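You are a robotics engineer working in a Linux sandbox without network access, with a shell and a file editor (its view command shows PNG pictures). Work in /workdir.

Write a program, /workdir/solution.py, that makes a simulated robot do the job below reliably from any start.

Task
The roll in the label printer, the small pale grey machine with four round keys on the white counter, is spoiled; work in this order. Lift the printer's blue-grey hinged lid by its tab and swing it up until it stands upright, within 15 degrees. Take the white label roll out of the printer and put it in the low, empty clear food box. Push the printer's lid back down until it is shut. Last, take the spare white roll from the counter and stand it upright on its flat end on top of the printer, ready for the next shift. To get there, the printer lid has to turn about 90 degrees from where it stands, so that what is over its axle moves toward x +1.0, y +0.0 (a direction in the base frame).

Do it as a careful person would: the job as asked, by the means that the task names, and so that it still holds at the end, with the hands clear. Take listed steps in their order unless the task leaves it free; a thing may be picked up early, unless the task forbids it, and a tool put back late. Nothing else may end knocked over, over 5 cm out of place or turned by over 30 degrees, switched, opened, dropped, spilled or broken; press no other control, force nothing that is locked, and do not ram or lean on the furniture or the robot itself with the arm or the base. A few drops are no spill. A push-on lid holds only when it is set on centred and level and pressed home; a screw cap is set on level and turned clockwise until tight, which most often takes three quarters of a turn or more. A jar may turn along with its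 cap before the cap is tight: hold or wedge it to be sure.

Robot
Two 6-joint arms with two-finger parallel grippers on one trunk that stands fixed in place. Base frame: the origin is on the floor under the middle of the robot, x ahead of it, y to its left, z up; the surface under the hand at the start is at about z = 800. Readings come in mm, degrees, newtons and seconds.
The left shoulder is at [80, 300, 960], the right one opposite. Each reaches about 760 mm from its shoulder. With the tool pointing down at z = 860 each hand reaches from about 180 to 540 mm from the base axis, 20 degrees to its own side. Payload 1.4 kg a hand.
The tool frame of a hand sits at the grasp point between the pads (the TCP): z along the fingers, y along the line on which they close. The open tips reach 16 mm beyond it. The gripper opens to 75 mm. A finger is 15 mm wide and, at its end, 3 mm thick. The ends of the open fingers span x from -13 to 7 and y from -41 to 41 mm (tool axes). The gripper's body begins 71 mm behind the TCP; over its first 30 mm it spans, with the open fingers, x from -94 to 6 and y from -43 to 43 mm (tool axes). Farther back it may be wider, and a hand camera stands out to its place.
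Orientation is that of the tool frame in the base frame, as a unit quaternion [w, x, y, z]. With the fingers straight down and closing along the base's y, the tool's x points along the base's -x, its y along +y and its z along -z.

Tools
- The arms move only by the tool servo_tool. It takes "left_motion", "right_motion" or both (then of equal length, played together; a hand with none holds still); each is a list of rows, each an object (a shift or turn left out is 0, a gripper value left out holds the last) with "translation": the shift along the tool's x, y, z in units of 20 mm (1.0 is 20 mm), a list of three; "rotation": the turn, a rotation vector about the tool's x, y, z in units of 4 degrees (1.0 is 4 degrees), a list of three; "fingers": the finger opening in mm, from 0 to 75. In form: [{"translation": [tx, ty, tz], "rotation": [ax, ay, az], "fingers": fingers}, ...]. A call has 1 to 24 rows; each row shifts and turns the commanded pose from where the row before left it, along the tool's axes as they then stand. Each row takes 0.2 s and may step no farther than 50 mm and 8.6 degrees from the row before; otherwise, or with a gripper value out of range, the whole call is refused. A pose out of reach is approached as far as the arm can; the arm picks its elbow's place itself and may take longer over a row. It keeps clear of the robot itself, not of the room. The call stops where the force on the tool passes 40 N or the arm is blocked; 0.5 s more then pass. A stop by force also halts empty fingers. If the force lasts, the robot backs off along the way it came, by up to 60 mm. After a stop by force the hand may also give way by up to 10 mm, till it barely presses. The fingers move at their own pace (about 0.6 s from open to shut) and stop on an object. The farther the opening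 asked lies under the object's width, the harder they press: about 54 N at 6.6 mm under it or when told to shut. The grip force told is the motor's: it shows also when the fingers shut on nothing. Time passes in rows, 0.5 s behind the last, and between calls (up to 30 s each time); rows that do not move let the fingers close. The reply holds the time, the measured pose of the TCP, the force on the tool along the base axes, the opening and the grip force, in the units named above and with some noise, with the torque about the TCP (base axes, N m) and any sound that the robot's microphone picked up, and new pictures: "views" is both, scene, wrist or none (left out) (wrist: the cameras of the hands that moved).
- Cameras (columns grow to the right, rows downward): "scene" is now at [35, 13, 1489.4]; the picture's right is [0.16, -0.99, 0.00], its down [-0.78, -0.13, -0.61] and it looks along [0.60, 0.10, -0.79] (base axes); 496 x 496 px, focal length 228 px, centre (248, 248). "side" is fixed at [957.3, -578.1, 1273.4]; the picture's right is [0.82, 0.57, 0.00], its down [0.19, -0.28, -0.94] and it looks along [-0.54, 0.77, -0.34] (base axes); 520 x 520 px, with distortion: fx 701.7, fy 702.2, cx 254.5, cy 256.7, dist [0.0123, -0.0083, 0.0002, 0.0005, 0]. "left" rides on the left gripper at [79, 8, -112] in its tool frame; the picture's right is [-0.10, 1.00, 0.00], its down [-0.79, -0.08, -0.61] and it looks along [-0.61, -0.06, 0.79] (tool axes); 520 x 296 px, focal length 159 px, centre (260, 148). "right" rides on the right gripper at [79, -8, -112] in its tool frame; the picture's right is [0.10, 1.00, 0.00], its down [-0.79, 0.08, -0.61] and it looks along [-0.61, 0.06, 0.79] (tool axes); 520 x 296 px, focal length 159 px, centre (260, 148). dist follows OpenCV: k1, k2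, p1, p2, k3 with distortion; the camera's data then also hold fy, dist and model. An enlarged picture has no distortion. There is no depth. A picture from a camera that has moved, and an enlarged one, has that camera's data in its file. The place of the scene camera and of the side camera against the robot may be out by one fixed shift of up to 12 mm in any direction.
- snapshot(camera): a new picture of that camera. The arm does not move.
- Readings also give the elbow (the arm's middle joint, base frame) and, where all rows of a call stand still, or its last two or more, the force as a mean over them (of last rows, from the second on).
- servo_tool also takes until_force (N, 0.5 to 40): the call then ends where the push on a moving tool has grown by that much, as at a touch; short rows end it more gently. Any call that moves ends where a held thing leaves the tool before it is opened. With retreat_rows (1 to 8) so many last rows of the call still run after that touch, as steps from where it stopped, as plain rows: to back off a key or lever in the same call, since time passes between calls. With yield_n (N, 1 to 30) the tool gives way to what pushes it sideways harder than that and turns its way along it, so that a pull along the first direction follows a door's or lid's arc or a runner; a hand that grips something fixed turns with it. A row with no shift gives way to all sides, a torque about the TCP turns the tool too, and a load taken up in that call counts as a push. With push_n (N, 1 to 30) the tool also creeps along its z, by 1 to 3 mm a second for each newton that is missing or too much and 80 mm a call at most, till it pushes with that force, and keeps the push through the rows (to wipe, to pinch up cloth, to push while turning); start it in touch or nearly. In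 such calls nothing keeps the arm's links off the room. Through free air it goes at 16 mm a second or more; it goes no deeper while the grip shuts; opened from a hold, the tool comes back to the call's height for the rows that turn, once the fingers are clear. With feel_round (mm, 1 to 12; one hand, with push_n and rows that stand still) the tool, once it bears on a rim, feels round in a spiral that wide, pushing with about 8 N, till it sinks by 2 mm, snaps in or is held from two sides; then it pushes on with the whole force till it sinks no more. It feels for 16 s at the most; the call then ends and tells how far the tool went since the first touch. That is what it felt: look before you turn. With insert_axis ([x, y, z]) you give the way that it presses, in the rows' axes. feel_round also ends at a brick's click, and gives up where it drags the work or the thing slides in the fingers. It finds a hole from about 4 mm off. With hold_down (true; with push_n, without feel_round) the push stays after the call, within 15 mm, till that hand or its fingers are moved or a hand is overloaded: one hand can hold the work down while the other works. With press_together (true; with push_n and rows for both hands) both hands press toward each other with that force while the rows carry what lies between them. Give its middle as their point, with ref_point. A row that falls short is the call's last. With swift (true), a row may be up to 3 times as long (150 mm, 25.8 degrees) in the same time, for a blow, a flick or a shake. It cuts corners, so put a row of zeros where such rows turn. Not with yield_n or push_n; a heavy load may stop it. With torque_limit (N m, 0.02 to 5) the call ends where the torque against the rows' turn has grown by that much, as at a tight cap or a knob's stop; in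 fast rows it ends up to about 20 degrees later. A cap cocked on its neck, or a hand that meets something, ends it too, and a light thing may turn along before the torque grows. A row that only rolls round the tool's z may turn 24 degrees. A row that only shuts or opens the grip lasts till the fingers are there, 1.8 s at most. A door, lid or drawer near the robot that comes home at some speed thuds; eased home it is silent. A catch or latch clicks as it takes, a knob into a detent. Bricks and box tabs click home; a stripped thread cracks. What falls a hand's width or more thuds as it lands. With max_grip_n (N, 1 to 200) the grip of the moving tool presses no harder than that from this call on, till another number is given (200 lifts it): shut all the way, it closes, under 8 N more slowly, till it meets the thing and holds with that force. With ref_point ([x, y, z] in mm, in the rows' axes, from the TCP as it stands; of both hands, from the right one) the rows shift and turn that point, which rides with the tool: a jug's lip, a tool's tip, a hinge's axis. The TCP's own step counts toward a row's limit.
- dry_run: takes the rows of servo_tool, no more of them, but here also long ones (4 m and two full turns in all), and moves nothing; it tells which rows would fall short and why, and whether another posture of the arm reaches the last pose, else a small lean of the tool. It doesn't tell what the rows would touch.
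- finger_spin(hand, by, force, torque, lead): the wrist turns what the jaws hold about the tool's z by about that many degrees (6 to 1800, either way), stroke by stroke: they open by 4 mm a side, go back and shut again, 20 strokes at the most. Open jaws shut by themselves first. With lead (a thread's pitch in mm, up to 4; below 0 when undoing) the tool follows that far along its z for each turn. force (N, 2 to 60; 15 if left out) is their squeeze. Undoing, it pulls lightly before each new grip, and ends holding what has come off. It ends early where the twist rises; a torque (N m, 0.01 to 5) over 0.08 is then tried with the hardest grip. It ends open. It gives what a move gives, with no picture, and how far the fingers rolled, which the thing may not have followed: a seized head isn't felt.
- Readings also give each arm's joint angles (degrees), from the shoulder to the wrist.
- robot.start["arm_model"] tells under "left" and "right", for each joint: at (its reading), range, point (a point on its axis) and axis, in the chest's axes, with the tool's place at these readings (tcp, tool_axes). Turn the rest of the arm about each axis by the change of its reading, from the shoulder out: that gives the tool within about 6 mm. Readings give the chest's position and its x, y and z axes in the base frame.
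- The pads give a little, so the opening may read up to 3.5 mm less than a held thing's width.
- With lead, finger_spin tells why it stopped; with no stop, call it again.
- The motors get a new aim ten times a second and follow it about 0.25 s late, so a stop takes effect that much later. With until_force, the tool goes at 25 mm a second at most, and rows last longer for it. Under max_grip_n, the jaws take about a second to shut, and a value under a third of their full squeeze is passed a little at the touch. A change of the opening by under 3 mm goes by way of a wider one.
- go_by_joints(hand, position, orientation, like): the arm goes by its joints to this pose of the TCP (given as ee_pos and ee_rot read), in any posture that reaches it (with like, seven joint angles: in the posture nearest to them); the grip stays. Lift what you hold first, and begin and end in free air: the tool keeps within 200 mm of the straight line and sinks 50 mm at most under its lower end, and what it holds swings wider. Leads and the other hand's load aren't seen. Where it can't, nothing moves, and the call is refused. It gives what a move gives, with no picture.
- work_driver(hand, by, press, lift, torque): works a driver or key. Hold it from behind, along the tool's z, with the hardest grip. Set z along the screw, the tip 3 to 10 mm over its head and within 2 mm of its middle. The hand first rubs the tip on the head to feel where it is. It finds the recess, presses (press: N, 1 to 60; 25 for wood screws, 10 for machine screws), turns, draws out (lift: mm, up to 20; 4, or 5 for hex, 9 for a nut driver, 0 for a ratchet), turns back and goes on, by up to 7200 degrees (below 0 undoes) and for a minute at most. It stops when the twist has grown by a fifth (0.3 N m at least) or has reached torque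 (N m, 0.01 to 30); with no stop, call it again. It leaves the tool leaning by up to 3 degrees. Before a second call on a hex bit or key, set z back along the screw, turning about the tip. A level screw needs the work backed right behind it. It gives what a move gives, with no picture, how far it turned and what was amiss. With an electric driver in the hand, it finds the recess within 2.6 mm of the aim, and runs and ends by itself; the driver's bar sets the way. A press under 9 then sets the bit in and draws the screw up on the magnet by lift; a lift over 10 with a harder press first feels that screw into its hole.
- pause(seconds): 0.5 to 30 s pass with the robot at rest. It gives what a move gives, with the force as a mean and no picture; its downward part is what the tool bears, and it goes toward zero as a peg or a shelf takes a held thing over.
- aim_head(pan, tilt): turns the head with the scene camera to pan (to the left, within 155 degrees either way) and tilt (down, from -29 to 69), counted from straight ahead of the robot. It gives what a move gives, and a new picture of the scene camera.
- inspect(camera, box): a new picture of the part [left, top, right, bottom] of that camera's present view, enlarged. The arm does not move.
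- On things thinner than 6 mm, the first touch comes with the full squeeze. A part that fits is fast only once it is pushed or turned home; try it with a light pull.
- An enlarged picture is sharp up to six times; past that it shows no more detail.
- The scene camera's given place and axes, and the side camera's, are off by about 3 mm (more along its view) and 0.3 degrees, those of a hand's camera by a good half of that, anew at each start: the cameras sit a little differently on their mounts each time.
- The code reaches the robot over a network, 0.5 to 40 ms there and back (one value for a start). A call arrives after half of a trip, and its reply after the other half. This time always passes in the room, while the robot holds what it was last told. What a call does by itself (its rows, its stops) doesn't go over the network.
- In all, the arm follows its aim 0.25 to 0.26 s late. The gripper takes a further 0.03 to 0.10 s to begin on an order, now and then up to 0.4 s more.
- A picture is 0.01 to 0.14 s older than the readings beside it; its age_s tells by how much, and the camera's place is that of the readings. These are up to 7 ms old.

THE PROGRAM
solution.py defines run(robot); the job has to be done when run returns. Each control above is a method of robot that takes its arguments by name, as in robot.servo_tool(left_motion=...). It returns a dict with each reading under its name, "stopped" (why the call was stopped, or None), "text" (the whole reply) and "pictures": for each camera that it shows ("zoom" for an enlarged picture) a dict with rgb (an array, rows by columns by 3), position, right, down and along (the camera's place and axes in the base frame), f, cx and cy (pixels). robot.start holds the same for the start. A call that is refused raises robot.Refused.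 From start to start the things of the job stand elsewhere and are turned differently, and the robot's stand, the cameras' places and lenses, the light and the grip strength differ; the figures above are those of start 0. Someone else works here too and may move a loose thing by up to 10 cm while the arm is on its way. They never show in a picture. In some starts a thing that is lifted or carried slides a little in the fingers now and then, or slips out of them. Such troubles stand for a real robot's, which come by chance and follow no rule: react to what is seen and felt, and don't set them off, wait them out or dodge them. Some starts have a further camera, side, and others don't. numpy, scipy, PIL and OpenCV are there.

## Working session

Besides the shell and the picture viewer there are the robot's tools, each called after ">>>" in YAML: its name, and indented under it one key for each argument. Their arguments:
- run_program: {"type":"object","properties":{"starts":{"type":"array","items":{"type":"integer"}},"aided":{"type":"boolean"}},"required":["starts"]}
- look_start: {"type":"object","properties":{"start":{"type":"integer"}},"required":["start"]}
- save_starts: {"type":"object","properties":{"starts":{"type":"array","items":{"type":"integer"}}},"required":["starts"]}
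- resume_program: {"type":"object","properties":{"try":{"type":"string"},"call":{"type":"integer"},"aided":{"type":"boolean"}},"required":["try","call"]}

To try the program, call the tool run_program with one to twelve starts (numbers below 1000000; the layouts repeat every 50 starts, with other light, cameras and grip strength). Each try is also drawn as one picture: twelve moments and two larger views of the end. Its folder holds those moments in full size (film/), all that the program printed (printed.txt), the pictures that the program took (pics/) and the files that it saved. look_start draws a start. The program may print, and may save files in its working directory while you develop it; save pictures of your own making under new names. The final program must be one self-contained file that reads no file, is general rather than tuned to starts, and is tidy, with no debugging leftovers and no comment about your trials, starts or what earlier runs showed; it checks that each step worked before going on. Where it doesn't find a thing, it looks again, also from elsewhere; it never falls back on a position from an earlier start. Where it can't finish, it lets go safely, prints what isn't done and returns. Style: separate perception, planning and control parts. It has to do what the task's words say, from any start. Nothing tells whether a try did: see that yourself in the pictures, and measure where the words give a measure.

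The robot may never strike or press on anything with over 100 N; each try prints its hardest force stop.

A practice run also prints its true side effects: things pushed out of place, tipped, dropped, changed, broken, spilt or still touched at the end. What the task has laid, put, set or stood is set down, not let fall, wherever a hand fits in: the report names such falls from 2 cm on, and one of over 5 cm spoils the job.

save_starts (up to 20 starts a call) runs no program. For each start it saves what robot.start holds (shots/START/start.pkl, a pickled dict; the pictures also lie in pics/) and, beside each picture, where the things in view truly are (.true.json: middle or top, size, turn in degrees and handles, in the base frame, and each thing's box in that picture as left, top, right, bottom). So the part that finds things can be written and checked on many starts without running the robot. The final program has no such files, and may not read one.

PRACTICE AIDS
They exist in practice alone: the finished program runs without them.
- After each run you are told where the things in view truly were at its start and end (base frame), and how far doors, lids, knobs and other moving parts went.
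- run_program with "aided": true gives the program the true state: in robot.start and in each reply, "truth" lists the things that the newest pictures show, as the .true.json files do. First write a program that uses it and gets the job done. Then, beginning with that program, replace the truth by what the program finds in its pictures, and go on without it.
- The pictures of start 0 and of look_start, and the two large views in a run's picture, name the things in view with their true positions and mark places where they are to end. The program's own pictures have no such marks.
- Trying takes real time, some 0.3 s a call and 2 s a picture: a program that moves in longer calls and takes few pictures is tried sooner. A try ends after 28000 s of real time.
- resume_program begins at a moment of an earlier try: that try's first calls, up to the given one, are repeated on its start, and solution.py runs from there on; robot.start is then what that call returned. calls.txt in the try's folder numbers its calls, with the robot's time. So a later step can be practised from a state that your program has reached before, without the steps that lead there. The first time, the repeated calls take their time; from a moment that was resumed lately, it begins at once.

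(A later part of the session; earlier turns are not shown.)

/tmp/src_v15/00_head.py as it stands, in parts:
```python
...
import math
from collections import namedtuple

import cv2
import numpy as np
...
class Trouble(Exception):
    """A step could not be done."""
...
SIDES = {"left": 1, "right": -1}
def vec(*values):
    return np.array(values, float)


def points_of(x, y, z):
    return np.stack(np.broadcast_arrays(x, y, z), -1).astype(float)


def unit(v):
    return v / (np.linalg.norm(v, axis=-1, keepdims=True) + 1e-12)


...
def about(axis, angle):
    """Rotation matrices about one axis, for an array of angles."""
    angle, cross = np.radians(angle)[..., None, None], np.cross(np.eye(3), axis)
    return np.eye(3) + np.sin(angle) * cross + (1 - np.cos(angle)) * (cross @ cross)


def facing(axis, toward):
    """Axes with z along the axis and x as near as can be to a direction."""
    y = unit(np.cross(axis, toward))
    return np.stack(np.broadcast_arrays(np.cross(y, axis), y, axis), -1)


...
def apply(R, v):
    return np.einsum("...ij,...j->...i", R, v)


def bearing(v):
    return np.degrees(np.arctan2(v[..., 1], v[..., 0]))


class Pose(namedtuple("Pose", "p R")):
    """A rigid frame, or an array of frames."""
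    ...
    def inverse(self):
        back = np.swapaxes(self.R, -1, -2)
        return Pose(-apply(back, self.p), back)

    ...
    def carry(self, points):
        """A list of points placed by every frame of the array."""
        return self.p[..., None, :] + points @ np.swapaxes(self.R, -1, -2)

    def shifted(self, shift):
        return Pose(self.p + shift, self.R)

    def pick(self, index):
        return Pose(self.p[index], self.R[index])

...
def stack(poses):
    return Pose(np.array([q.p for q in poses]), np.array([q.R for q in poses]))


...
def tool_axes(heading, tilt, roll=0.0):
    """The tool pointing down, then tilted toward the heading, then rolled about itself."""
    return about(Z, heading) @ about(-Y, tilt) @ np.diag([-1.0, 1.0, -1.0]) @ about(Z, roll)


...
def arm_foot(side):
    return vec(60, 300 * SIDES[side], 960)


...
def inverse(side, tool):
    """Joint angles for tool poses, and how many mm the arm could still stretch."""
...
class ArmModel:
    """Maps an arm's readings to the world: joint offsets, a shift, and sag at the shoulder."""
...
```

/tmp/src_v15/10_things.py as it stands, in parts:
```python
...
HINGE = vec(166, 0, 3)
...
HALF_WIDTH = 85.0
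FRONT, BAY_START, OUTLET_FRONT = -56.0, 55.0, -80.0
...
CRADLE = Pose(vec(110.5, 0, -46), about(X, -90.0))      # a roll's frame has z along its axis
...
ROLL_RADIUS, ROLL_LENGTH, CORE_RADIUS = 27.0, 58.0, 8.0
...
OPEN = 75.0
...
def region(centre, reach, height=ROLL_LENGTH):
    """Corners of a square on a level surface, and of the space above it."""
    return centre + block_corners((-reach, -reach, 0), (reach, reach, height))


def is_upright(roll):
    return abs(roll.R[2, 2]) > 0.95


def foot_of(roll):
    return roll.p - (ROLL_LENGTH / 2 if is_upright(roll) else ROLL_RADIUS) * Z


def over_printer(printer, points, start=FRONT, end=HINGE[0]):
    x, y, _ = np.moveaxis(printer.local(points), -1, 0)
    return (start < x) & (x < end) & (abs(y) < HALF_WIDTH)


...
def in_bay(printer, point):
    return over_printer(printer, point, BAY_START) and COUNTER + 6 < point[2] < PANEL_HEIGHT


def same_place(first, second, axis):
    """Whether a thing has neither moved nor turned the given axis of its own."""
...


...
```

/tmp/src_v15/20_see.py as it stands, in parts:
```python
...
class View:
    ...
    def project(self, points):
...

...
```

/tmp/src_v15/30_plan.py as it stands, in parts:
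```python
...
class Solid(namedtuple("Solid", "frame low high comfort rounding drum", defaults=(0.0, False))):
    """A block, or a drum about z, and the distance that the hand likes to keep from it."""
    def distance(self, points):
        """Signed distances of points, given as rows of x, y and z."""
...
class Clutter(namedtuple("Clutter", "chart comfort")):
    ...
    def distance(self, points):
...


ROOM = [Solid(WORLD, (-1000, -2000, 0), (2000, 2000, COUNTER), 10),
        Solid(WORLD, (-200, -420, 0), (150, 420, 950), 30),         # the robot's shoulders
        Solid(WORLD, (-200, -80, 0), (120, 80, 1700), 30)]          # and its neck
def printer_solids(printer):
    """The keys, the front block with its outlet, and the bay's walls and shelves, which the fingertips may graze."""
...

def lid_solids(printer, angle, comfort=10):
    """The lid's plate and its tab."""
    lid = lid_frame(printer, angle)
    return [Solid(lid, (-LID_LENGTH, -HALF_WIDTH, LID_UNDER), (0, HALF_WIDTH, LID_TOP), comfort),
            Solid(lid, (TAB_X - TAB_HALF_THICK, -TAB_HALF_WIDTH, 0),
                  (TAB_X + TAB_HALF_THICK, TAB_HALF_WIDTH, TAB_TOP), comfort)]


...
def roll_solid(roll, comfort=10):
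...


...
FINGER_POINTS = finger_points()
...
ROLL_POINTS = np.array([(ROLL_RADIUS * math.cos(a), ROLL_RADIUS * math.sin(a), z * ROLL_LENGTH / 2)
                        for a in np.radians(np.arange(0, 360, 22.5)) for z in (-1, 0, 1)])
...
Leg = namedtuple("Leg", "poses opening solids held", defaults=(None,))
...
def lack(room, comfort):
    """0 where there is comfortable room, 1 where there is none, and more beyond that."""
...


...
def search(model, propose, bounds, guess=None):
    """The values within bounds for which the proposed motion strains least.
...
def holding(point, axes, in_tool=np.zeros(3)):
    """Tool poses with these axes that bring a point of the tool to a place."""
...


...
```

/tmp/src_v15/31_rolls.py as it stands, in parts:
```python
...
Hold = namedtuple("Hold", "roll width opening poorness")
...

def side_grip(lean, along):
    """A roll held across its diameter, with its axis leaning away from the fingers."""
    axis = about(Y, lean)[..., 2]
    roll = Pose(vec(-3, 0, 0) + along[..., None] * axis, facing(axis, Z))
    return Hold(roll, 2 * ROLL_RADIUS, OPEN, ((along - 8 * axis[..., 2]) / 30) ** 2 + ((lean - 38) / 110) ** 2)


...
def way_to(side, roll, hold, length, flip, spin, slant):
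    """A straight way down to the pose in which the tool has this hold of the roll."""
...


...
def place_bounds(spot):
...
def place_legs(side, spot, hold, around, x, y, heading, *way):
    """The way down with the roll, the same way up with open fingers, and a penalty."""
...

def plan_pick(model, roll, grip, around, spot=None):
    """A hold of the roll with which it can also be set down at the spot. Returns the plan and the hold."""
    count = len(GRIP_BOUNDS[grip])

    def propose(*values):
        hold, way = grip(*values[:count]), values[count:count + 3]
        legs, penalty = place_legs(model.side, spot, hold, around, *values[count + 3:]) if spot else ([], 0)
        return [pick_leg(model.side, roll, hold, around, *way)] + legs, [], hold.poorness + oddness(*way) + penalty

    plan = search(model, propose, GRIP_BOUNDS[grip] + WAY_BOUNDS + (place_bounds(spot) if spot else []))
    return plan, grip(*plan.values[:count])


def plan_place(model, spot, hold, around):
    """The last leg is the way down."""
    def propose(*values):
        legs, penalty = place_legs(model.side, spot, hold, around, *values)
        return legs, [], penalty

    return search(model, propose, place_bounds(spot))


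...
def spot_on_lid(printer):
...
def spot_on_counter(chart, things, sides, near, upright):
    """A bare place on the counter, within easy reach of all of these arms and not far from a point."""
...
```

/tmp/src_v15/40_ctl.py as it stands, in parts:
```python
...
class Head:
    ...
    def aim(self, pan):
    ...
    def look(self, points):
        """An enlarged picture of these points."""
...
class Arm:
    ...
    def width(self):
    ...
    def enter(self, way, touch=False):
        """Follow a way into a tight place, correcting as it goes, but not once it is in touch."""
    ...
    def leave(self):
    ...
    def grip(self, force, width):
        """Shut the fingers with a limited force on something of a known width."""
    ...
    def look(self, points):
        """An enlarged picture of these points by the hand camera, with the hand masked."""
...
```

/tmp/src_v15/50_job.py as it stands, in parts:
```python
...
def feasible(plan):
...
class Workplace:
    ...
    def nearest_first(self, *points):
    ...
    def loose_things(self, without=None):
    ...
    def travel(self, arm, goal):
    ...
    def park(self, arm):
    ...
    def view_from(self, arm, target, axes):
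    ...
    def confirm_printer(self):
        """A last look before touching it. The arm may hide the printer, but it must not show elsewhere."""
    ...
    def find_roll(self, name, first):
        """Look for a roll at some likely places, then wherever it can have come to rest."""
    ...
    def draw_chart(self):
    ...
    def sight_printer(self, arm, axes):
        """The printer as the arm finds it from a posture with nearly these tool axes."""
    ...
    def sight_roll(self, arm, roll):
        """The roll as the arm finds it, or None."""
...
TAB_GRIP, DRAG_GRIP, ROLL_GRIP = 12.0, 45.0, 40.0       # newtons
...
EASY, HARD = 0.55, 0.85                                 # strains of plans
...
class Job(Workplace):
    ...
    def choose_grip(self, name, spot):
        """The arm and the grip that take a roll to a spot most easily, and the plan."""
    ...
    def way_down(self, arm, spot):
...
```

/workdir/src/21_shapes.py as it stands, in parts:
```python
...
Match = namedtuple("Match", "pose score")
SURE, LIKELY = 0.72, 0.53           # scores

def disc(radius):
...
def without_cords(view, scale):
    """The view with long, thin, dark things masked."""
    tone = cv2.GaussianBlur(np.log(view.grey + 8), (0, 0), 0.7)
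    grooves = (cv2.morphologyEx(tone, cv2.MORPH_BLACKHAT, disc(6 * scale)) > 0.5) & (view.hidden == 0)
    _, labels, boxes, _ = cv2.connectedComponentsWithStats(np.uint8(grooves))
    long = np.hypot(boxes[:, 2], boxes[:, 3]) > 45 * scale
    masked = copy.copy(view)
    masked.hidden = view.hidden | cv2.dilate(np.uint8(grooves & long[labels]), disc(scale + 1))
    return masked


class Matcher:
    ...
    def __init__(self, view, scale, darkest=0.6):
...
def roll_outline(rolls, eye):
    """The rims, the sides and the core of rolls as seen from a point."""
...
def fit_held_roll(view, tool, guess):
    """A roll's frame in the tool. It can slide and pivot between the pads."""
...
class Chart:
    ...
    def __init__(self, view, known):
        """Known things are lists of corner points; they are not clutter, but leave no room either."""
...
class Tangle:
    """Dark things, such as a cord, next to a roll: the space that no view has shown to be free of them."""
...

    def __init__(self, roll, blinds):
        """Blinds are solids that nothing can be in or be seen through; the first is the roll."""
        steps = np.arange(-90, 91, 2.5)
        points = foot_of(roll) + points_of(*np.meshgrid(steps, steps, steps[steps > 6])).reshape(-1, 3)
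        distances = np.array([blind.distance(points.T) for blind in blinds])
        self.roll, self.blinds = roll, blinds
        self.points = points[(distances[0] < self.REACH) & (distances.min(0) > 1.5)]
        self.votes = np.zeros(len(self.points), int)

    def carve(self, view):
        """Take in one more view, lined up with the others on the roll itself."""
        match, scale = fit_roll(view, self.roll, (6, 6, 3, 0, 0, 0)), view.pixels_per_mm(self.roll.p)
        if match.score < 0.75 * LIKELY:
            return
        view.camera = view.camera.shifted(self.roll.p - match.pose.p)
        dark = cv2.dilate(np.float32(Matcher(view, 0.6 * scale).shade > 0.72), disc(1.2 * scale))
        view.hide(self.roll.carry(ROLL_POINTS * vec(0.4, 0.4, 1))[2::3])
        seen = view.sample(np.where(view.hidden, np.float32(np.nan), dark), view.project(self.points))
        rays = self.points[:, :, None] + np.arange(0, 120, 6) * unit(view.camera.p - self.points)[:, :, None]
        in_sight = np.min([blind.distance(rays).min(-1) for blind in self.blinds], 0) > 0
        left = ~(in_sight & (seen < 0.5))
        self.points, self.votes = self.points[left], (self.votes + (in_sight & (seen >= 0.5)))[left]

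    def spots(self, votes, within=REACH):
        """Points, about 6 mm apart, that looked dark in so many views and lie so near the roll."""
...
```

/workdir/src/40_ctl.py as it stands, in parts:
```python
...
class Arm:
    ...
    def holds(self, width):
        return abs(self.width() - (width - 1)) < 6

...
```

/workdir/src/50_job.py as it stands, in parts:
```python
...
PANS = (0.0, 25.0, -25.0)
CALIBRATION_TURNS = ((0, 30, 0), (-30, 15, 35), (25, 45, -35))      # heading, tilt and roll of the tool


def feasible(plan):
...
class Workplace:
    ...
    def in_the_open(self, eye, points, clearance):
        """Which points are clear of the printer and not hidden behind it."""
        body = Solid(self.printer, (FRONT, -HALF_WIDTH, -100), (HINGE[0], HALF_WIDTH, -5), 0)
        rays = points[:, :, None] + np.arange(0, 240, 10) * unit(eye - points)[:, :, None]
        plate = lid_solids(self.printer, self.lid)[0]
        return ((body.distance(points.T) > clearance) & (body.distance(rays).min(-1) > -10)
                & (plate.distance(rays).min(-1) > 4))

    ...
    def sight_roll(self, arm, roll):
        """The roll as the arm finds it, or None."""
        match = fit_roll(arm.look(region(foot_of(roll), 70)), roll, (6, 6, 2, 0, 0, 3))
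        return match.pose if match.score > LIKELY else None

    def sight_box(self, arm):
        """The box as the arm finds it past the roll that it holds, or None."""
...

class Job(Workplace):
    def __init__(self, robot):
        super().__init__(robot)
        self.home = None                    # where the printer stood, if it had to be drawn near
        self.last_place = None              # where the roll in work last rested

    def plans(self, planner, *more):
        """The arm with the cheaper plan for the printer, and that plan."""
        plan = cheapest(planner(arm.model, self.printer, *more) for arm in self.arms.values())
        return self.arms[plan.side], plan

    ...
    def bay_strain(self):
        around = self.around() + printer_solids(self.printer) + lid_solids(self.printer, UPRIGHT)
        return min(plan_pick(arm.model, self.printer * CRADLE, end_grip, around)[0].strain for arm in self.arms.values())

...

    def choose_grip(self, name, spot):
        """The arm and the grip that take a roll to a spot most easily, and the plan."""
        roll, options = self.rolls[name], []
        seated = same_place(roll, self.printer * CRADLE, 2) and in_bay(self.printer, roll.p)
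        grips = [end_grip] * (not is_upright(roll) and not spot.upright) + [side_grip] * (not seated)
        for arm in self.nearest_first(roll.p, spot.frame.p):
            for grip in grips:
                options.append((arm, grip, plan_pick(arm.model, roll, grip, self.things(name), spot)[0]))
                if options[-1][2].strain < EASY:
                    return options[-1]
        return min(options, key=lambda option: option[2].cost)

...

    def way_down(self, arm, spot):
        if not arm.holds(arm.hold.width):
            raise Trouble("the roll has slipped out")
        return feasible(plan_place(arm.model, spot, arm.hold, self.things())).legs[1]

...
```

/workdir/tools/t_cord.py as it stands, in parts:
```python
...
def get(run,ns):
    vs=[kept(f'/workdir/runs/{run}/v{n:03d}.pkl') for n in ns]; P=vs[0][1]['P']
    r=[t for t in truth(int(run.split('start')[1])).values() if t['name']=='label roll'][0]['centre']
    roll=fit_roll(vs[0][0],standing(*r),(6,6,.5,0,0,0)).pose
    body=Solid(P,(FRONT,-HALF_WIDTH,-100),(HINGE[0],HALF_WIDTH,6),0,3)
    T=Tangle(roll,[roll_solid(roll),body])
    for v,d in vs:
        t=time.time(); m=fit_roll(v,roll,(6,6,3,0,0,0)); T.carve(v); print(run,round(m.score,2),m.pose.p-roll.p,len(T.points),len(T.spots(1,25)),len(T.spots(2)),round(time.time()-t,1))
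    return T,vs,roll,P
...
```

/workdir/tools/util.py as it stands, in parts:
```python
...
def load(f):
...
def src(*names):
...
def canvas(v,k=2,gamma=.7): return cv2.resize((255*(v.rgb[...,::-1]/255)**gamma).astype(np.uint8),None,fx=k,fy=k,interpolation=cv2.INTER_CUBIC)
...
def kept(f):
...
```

View /workdir/view/a.png

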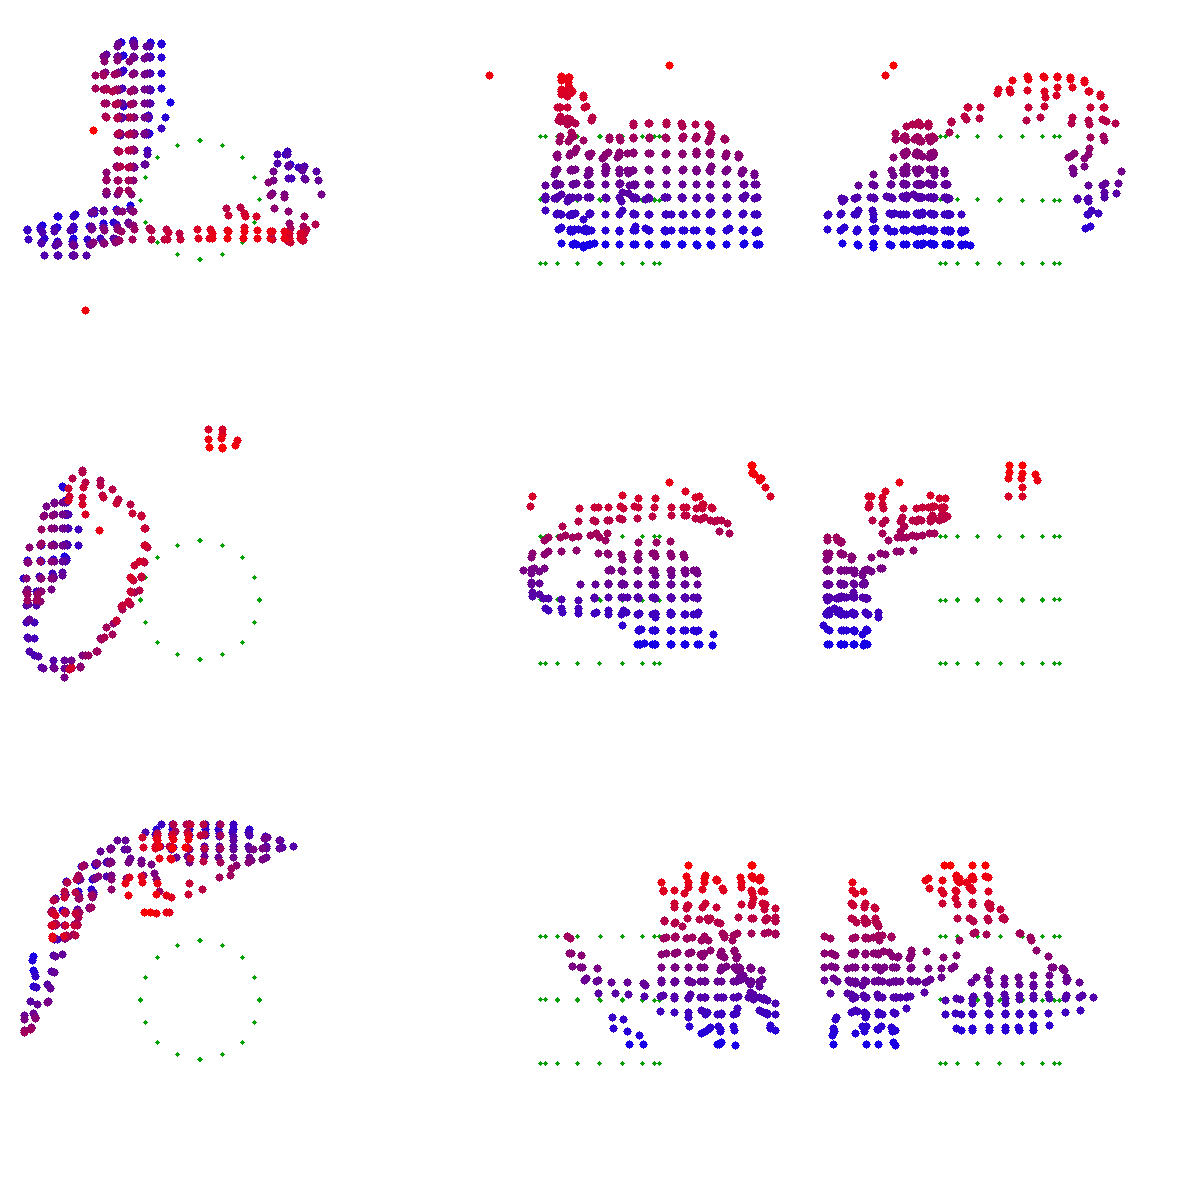

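View /workdir/view/b.png

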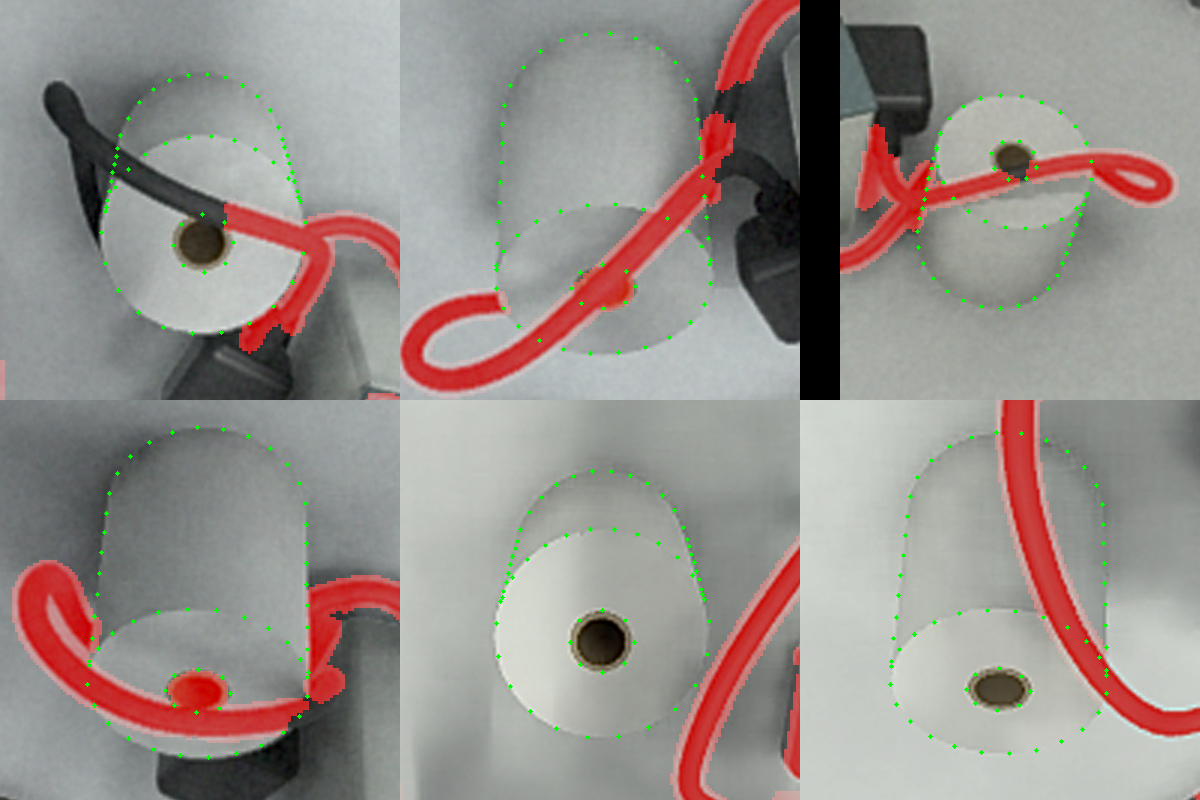

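```bash
cd /workdir && python3 - <<'E'
p='src/21_shapes.py'; s=open(p).read()
s=s.replace("disc(6 * scale)","disc(8 * scale)").replace("> 45 * scale","> 38 * scale").replace("0.75 * LIKELY","0.6 * LIKELY")
open(p,'w').write(s)
p='src/31_rolls.py'; s=open(p).read()
s=s.replace('''def side_grip(lean, along):
    """A roll held across its diameter, with its axis leaning away from the fingers."""
    axis = about(Y, lean)[..., 2]
    roll = Pose(vec(-3, 0, 0) + along[..., None] * axis, facing(axis, Z))
    return Hold(roll, 2 * ROLL_RADIUS, OPEN, ((along - 8 * axis[..., 2]) / 30) ** 2 + ((lean - 38) / 110) ** 2)
''','''def side_grip(lean, along, ahead=0.0):
    """A roll held across its diameter, with its axis leaning away from the fingers."""
    axes = about(Y, lean)
    roll = Pose(vec(-3, 0, 0) + apply(axes, points_of(-ahead, 0, along)), facing(axes[..., 2], Z))
    poorness = ((along - 8 * axes[..., 2, 2]) / 30) ** 2 + ((lean - 38) / 110) ** 2 + (ahead / 7) ** 2
    return Hold(roll, 2 * ROLL_RADIUS, OPEN, poorness)
''')
s=s.replace('''def plan_place(model''','''def hand_gap(tool, points, inner, outer):
    """How far points are from the hand, whose fingers sweep between two openings; negative inside it."""
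    x, y, z = np.moveaxis(tool.inverse().carry(points), -1, 0)
    outline = np.max([x - 6.5, z - 15, 0.67 * (z - 14) - 0.74 * (x + 7)], 0)
    fingers = np.max([outline, inner / 2 - abs(y), abs(y) - outer / 2 - 3 - 0.3 * np.maximum(-z - 5, 0)], 0)
    return np.minimum(fingers, np.max([z + 56, abs(y) - 55, abs(x + 45) - 52], 0)).min(-1)


def plan_disentangle(model, roll, spots, around, spot):
    """As plan_pick, for a standing roll with a cord around it. The way leads sideways first, then up.
    The cord bends, so brushing it is a lesser evil than catching it in the fingers."""
    sideways, upward = vec(65, 65, 65, 48, 34, 22, 11, 0)[:, None], vec(70, 35, 0, 0, 0, 0, 0, 0)[:, None]

    def propose(lean, along, ahead, spin, heading, rise, *place):
        hold = side_grip(lean, along, ahead)
        tool = way_to(model.side, roll, hold, 0, -1 + 0 * spin, spin, 0 * spin).pick((slice(None), [0]))
        out = (about(Z, bearing(-tool.R[..., 2]) + heading) @ about(-Y, rise))[..., 0]
        way = holding(tool.p + sideways * out + upward * Z, tool.R)
        gaps = [(1.0, hand_gap(tool, spots, hold.width - 10, OPEN)), (0.4, hand_gap(way, spots, OPEN, OPEN)),
                (0.4, hand_gap(way, spots, hold.width, hold.width)),
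                (0.6, roll_solid(way * hold.roll).distance(spots.T).min(-1))]
        touching = sum(weight * (lack(gap, 9) ** 2).max(-1, keepdims=True) for weight, gap in gaps)
        legs, penalty = place_legs(model.side, spot, hold, around, *place)
        penalty = penalty + hold.poorness + touching + (spin / 300) ** 2 + (heading / 200) ** 2 + ((rise - 70) / 200) ** 2
        return [Leg(way, OPEN, around + [roll_solid(roll, 7)])] + legs, [], penalty

    bounds = [(10, 70), (-16, 16), (0, 6), (-150, 150), (-90, 90), (8, 90)]
    plan = search(model, propose, bounds + place_bounds(spot))
    return plan, side_grip(*plan.values[:3])


def plan_place(model''')
open(p,'w').write(s)
E
cat > tools/t_dis.py <<'E'
exec(open('/workdir/tools/util.py').read()); src()
import time
rows=[]
for s in (49,44,16):
    S,roll,P=pickle.load(open(f'/tmp/cloud{s}.pkl','rb')); roll=Pose(*roll); P=Pose(*P)
    for side in SIDES:
        m=ArmModel(side); t=time.time()
        plan,hold=plan_disentangle(m,roll,S,ROOM+printer_solids(P)+lid_solids(P,0.0),spot_on_lid(P))
        way=stack(plan.legs[0]); tool=way.pick([-1])
        print(s,side,len(S),round(plan.strain,2),round(plan.cost,2),plan.values,round(time.time()-t,1))
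        print('  pinch',hand_gap(tool,S,44,75),'in',hand_gap(way,S,75,75),'out',hand_gap(way,S,54,54),'roll',roll_solid(way*hold.roll).distance(S.T).min(-1))
    ims=[]
    for a,b in ((1,0),(0,2),(1,2)):
        im=np.full((400,500,3),255,np.uint8)
        px=lambda p:(int(250+2*(p[a]-roll.p[a])*(-1 if a==1 else 1)),int(200+(b==2)*100-2*(p[b]-roll.p[b])))
        for p in roll.carry(ROLL_POINTS): cv2.circle(im,px(p),2,(0,160,0),-1)
        for p in S: cv2.circle(im,px(p),4,(int(255-(p[2]-800)*2.8),0,int((p[2]-800)*2.8)),-1)
        for sg in (1,-1):
            for p in plan.legs[0][-1].carry((FINGER_POINTS+37.5*Y)*vec(1,sg,1)): cv2.circle(im,px(p),1,(0,0,0),-1)
        for p in way.p: cv2.circle(im,px(p),3,(0,200,255),-1)
        ims.append(im)
    rows.append(np.hstack(ims))
cv2.imwrite('/workdir/view/a.png',np.vstack(rows))
E
python3 tools/t_cord.py; python3 tools/t_dis.py
```

```text
017_start49 0.68 [-0.8  0.3  1.3] 20667 494 0 0.9
017_start49 0.4 [-2.6  0.3 -3.7] 14054 486 606 0.4
017_start49 0.81 [-2.  -0.5 -1.3] 10149 440 559 0.3
017_start49 0.51 [-1.6  0.3 -2. ] 9251 400 570 0.3
017_start44 0.84 [-0.2  0.1  0.4] 13783 201 0 0.8
017_start44 0.7 [-2.1  0.5 -0.8] 6976 111 392 0.3
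017_start44 0.74 [-3.2 -2.6 -2.7] 4391 119 306 0.3
017_start44 0.69 [-0.7 -0.3 -1.6] 3215 52 255 0.3
017_start16 0.95 [ 1.3 -0.9 -2.5] 20719 62 0 0.7
017_start16 0.83 [-2.7 -1.7 -2.5] 13698 10 795 0.4
017_start16 0.74 [-1.9 -1.4 -1.1] 7848 17 651 0.3
017_start16 0.53 [-2.3 -3.6 -1.9] 3648 5 328 0.3
49 left 570 0.62 7.44 [ 54.   14.    2.9 -26.1  14.9   8.   -1.6 -21.   39.2  -0.4   3.1   0.4] 17.5
  pinch [-9.3] in [49.3 29.1 12.3  1.  -1.5 -1.7 -1.4 -1.9] out [49.3 29.1 15.8  6.4 -0.8 -2.7 -2.6 -3.9] roll [19.4 18.7 18.7  3.5 -1.2 -2.  -0.5  1.1]
49 right 570 0.42 4.14 [ 42.1  15.8   0.5 -35.1 -20.4  13.1  -0.7 -24.6   6.3  -0.6  -5.3   0.7] 17.9
  pinch [-1.7] in [31.2  7.3  2.4  1.1  0.2 -0.6  1.9 -0.4] out [31.2  5.5 -0.2 -1.4 -1.4 -0.8  0.1 -0.5] roll [ 4.8  2.7  2.7 -3.5 -3.4 -3.  -1.4  1.1]
44 left 255 1.23 14.38 [63.9 16.   5.9 -8.3 25.3 19.8 -4.9 28.6 22.2 -0.9 25.6  0.3] 7.7
  pinch [-10.2] in [ 38.7  15.5  -1.2   0.4   2.    1.6  -0.2 -10.2] out [ 38.7  15.5   7.3  -2.   -1.7  -2.4  -1.1 -10.2] roll [21.4 11.5 10.8  5.6  2.4  1.5  1.7  3.4]
44 right 255 0.05 0.3 [ 42.4   7.4   0.2 -58.   -4.2  55.6  -0.3   5.2 -39.5  -0.4  15.3   0.2] 7.9
  pinch [10.4] in [83.4 57.5 48.4 37.2 29.4 22.7 16.5 10.4] out [83.4 57.5 48.4 37.2 29.4 22.7 16.5 10.4] roll [63.  41.6 35.2 25.9 18.3 12.   6.3  3.4]
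16 left 328 0.08 0.12 [ 56.1   8.9   0.1 -13.  -10.8  65.8   1.3   1.7 -30.2  -0.3  -8.4   0.7] 9.5
  pinch [8.7] in [59.5 30.5 16.  17.3 17.2 15.1 14.2  8.7] out [59.5 32.  23.4 20.5 18.1 16.1 14.2  8.7] roll [48.7 29.2 28.1 24.1 21.3 18.9 20.7 24.4]
16 right 328 0.0 0.0 [37.1  6.7  0.   3.4  2.1 67.6 -0.2  0.2 -4.6 -0.6 -3.8  0.1] 9.9
  pinch [15.6] in [78.4 50.5 35.4 29.7 25.9 21.8 20.6 15.6] out [78.4 51.3 42.1 36.5 31.2 26.1 25.3 22.9] roll [58.1 41.6 39.5 33.1 27.9 23.5 22.7 24.4]
```

View /workdir/view/a.png

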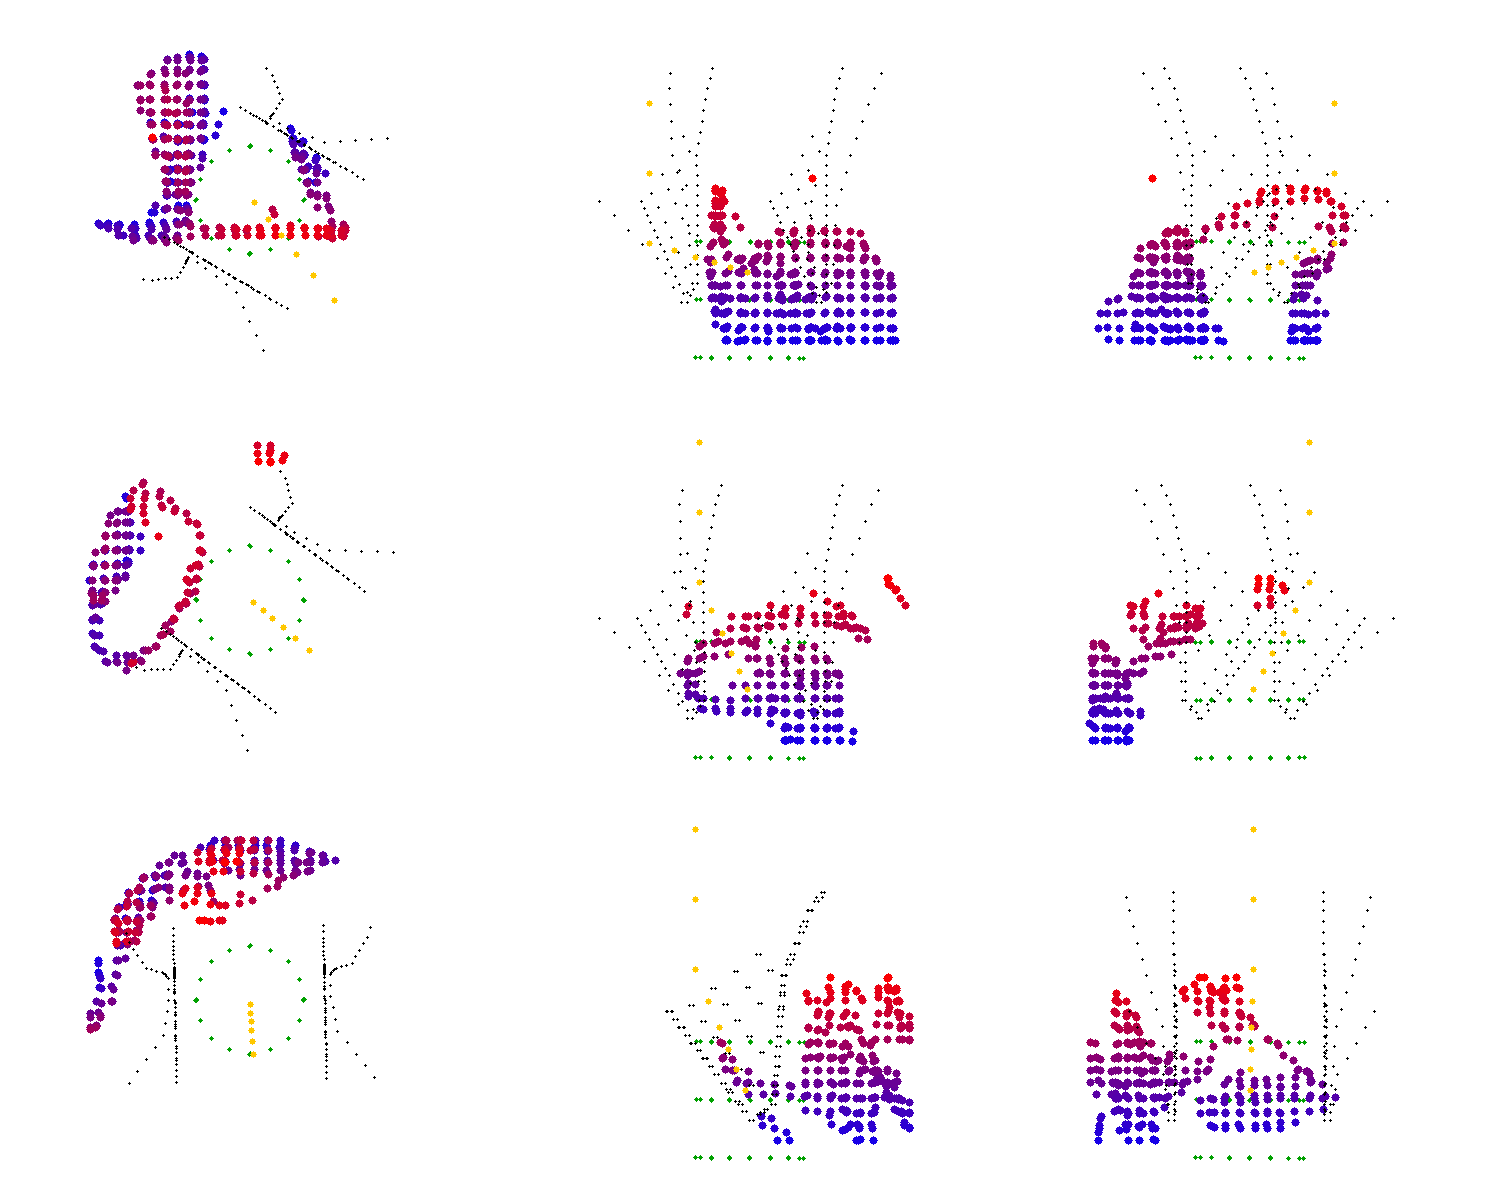

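```bash
cd /workdir && python3 - <<'E'
p='src/31_rolls.py'; s=open(p).read()
s=s.replace('def plan_pick(model, roll, grip, around, spot=None):','def plan_pick(grip, model, roll, around, spot=None):')
s=s.replace('def plan_disentangle(model, roll, spots, around, spot):','def plan_disentangle(spots, model, roll, around, spot):')
open(p,'w').write(s)
p='src/00_head.py'; s=open(p).read()
s=s.replace('from collections import namedtuple\n','from collections import namedtuple\nfrom functools import partial\n')
open(p,'w').write(s)
p='src/21_shapes.py'; s=open(p).read()
s=s.replace("SURE, LIKELY = 0.72, 0.53           # scores","SURE, LIKELY, EXPECTED = 0.72, 0.53, 0.4        # scores; the last is enough where the thing should be")
s=s.replace("if match.score < 0.6 * LIKELY:","if match.score < 0.8 * EXPECTED:")
s=s.replace('''    def __init__(self, roll, blinds):
        """Blinds are solids that nothing can be in or be seen through; the first is the roll."""''','''    def __init__(self, roll, *blinds):
        """Blinds are solids that nothing can be in or be seen through; the first is the roll's."""''')
open(p,'w').write(s)
p='src/30_plan.py'; s=open(p).read()
s=s.replace('''def lid_solids(''','''def printer_bulk(printer, top):
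    return Solid(printer, (FRONT, -HALF_WIDTH, -100), (HINGE[0], HALF_WIDTH, top), 0)


def lid_solids(''')
open(p,'w').write(s)
p='src/40_ctl.py'; s=open(p).read()
s=s.replace("return abs(self.width() - (width - 1)) < 6","return -4.5 < self.width() - width < 2.5")
open(p,'w').write(s)
p='src/50_job.py'; s=open(p).read()
s=s.replace('''        body = Solid(self.printer, (FRONT, -HALF_WIDTH, -100), (HINGE[0], HALF_WIDTH, -5), 0)
        rays = points[:, :, None] + np.arange(0, 240, 10) * unit(eye - points)[:, :, None]
        plate = lid_solids(self.printer, self.lid)[0]
''','''        body, plate = printer_bulk(self.printer, -5), lid_solids(self.printer, self.lid)[0]
        rays = points[:, :, None] + np.arange(0, 240, 10) * unit(eye - points)[:, :, None]
''')
s=s.replace('''        return match.pose if match.score > LIKELY else None

    def sight_box''','''        return match.pose if match.score > EXPECTED else None

    def cords_around(self, roll):
        """Points of dark things around a standing roll. A hand looks from three sides if the head sees any."""
        tangle = Tangle(roll, roll_solid(roll), printer_bulk(self.printer, 4)._replace(rounding=3))
        space, arm = region(foot_of(roll), 90, 90), self.nearest_first(roll.p)[0]
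        self.head.aim(0.0)
        tangle.carve(self.head.look(space))
        if len(tangle.spots(votes=1, within=28)) > 5:
            for turned, tilt in SURVEY_TURNS:
                self.view_from(arm, roll.p, tool_axes(bearing(roll.p - arm_foot(arm.side)) + turned, tilt))
                tangle.carve(arm.look(space))
            self.park(arm)
        return tangle.spots(votes=2)

    def sight_box''')
s=s.replace('''# heading, tilt and roll of the tool
''','''# heading, tilt and roll of the tool
SURVEY_TURNS = ((60, 30), (0, -5), (-60, 30))
''')
s=s.replace("plan_pick(arm.model, self.printer * CRADLE, end_grip, around)","plan_pick(end_grip, arm.model, self.printer * CRADLE, around)")
a=s.index("    def choose_grip("); b=s.index("    def way_down(")
s=s[:a]+'''    def planners_for(self, roll, spot):
        """The ways in which a roll may be taken, as functions that plan them."""
        if in_bay(self.printer, roll.p) and same_place(roll, self.printer * CRADLE, 2):
            return [partial(plan_pick, end_grip)]
        if not is_upright(roll):
            return [partial(plan_pick, end_grip)] * (not spot.upright) + [partial(plan_pick, side_grip)]
        cords = [] if over_printer(self.printer, roll.p) else self.cords_around(roll)
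        return [partial(plan_disentangle, cords) if len(cords) else partial(plan_pick, side_grip)]

    def choose_pick(self, name, planners, spot):
        """The easiest way to take a roll to a spot."""
        roll, picks = self.rolls[name], []
        for arm in self.nearest_first(roll.p, spot.frame.p):
            for planner in planners:
                picks.append(Pick(arm, planner, *planner(arm.model, roll, self.things(name), spot)))
                if picks[-1].plan.strain < EASY and picks[-1].plan.cost < 2:
                    return picks[-1]
        return min(picks, key=lambda pick: pick.plan.cost)

    def free_spot(self, sides, roll):
        things = self.loose_things() + printer_solids(self.printer)
        return spot_on_counter(self.chart, things, sides, roll.p, is_upright(roll))

    def carry_roll(self, name, spot, put):
        """Take a roll to a spot, or else to a place on the counter from where the next try can."""
        roll = self.rolls[name]
        planners = self.planners_for(roll, spot)
        pick = self.choose_pick(name, planners, spot)
        if pick.plan.strain >= HARD:
            self.draw_chart()
            spot, put = self.free_spot(SIDES, roll), self.put_aside
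            pick = self.choose_pick(name, planners + [partial(plan_pick, end_grip)] * (not is_upright(roll)), spot)
        feasible(pick.plan)
        way, hold = self.approach_bay(name, pick, spot) if in_bay(self.printer, roll.p) else self.approach_roll(name, pick)
        arm = pick.arm
        arm.enter(way)
        arm.grip(ROLL_GRIP, hold.width)
        arm.hold, self.last_place = hold, foot_of(self.rolls.pop(name))
        arm.leave()
        put(arm)

    def approach_bay(self, name, pick, spot):
        """Bring the hand over the roll in the printer. Returns the way down and the hold."""
        printer = self.sight_printer(pick.arm, pick.plan.legs[0][-1].R)
        roll = printer * self.printer.inverse() * self.rolls[name]
        plan, hold = pick.planner(pick.arm.model, roll, self.things(name, printer), spot)
        self.travel(pick.arm, feasible(plan).legs[0][0])
        self.confirm_printer()
        return plan.legs[0], hold

    def approach_roll(self, name, pick):
        """Bring the hand over a loose roll and see that it is still there. Returns the way down and the hold."""
        roll, way = self.rolls[name], pick.plan.legs[0]
        self.travel(pick.arm, way[0])
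        seen = self.sight_roll(pick.arm, roll)
        if seen is None:
            self.park(pick.arm)
            self.find_roll(name, [(foot_of(roll), 110)])
            if not same_place(self.rolls[name], roll, 2):
                raise Trouble(f"the {name} roll is not where it was")
            self.travel(pick.arm, way[0])
        return [pose.shifted(((seen or roll).p - roll.p) * vec(1, 1, 0)) for pose in way], pick.hold

'''+s[b:]
s=s.replace('''

class Job(Workplace):''','''
Pick = namedtuple("Pick", "arm planner plan hold")


class Job(Workplace):''')
open(p,'w').write(s)
E
sed -i 's/Tangle(roll,\[roll_solid(roll),body\])/Tangle(roll,roll_solid(roll),body)/' tools/t_cord.py; sed -i 's/plan_disentangle(m,roll,S,/plan_disentangle(S,m,roll,/' tools/t_dis.py
grep -n "plan_pick\|choose_grip" -r src tools dev/trace.py | grep -v "^src/50"
cat > tools/t_held.py <<'E'
exec(open('/workdir/tools/util.py').read()); src()
ims=[]; out=[]
for f in sorted(glob.glob('/workdir/runs/01[345]_*/v*.pkl')):
    v,d=kept(f)
    if 'held' not in d: continue
    m=fit_held_roll(v,d['tool'],d['held']); out.append((m.score,f,m,v,d))
out.sort(key=lambda o:o[0]); print(np.round([o[0]*100 for o in out]))
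for sc,f,m,v,d in out[:12]:
    k=2; im=canvas(v,k)
    for pose,col in ((d['held'],(255,0,0)),(m.pose,(0,0,255))):
        o=roll_outline(stack([d['tool']*pose]),v.camera.p)
        for p in v.project(o.points[0][o.weights[0]>.2]): cv2.circle(im,tuple(((p+.5)*k).astype(int)),2,col,-1)
    u=(v.project((d['tool']*m.pose).p)*k).astype(int); im=cv2.copyMakeBorder(im,180,180,190,190,0); im=im[u[1]:u[1]+360,u[0]:u[0]+380].copy()
    cv2.putText(im,f[14:]+' %.2f'%sc,(4,14),0,.5,(0,255,255)); cv2.putText(im,str(m.pose.p-d['held'].p),(4,34),0,.5,(0,255,255)); ims.append(im)
cv2.imwrite('/workdir/view/a.png',np.vstack([np.hstack(ims[i:i+4]) for i in range(0,12,4)]))
E
python3 tools/t_held.py
```

```text
src/31_rolls.py:57:def plan_pick(grip, model, roll, around, spot=None):
src/31_rolls.py:79:    """As plan_pick, for a standing roll with a cord around it. The way leads sideways first, then up.
[36. 39. 40. 43. 45. 46. 47. 48. 52. 53. 55. 56. 57. 57. 57. 57. 58. 58. 58. 60. 60. 60. 65. 66. 66. 66. 66. 67. 68. 69. 69. 72. 75. 77. 79. 81. 89. 91. 92. 93.]
```

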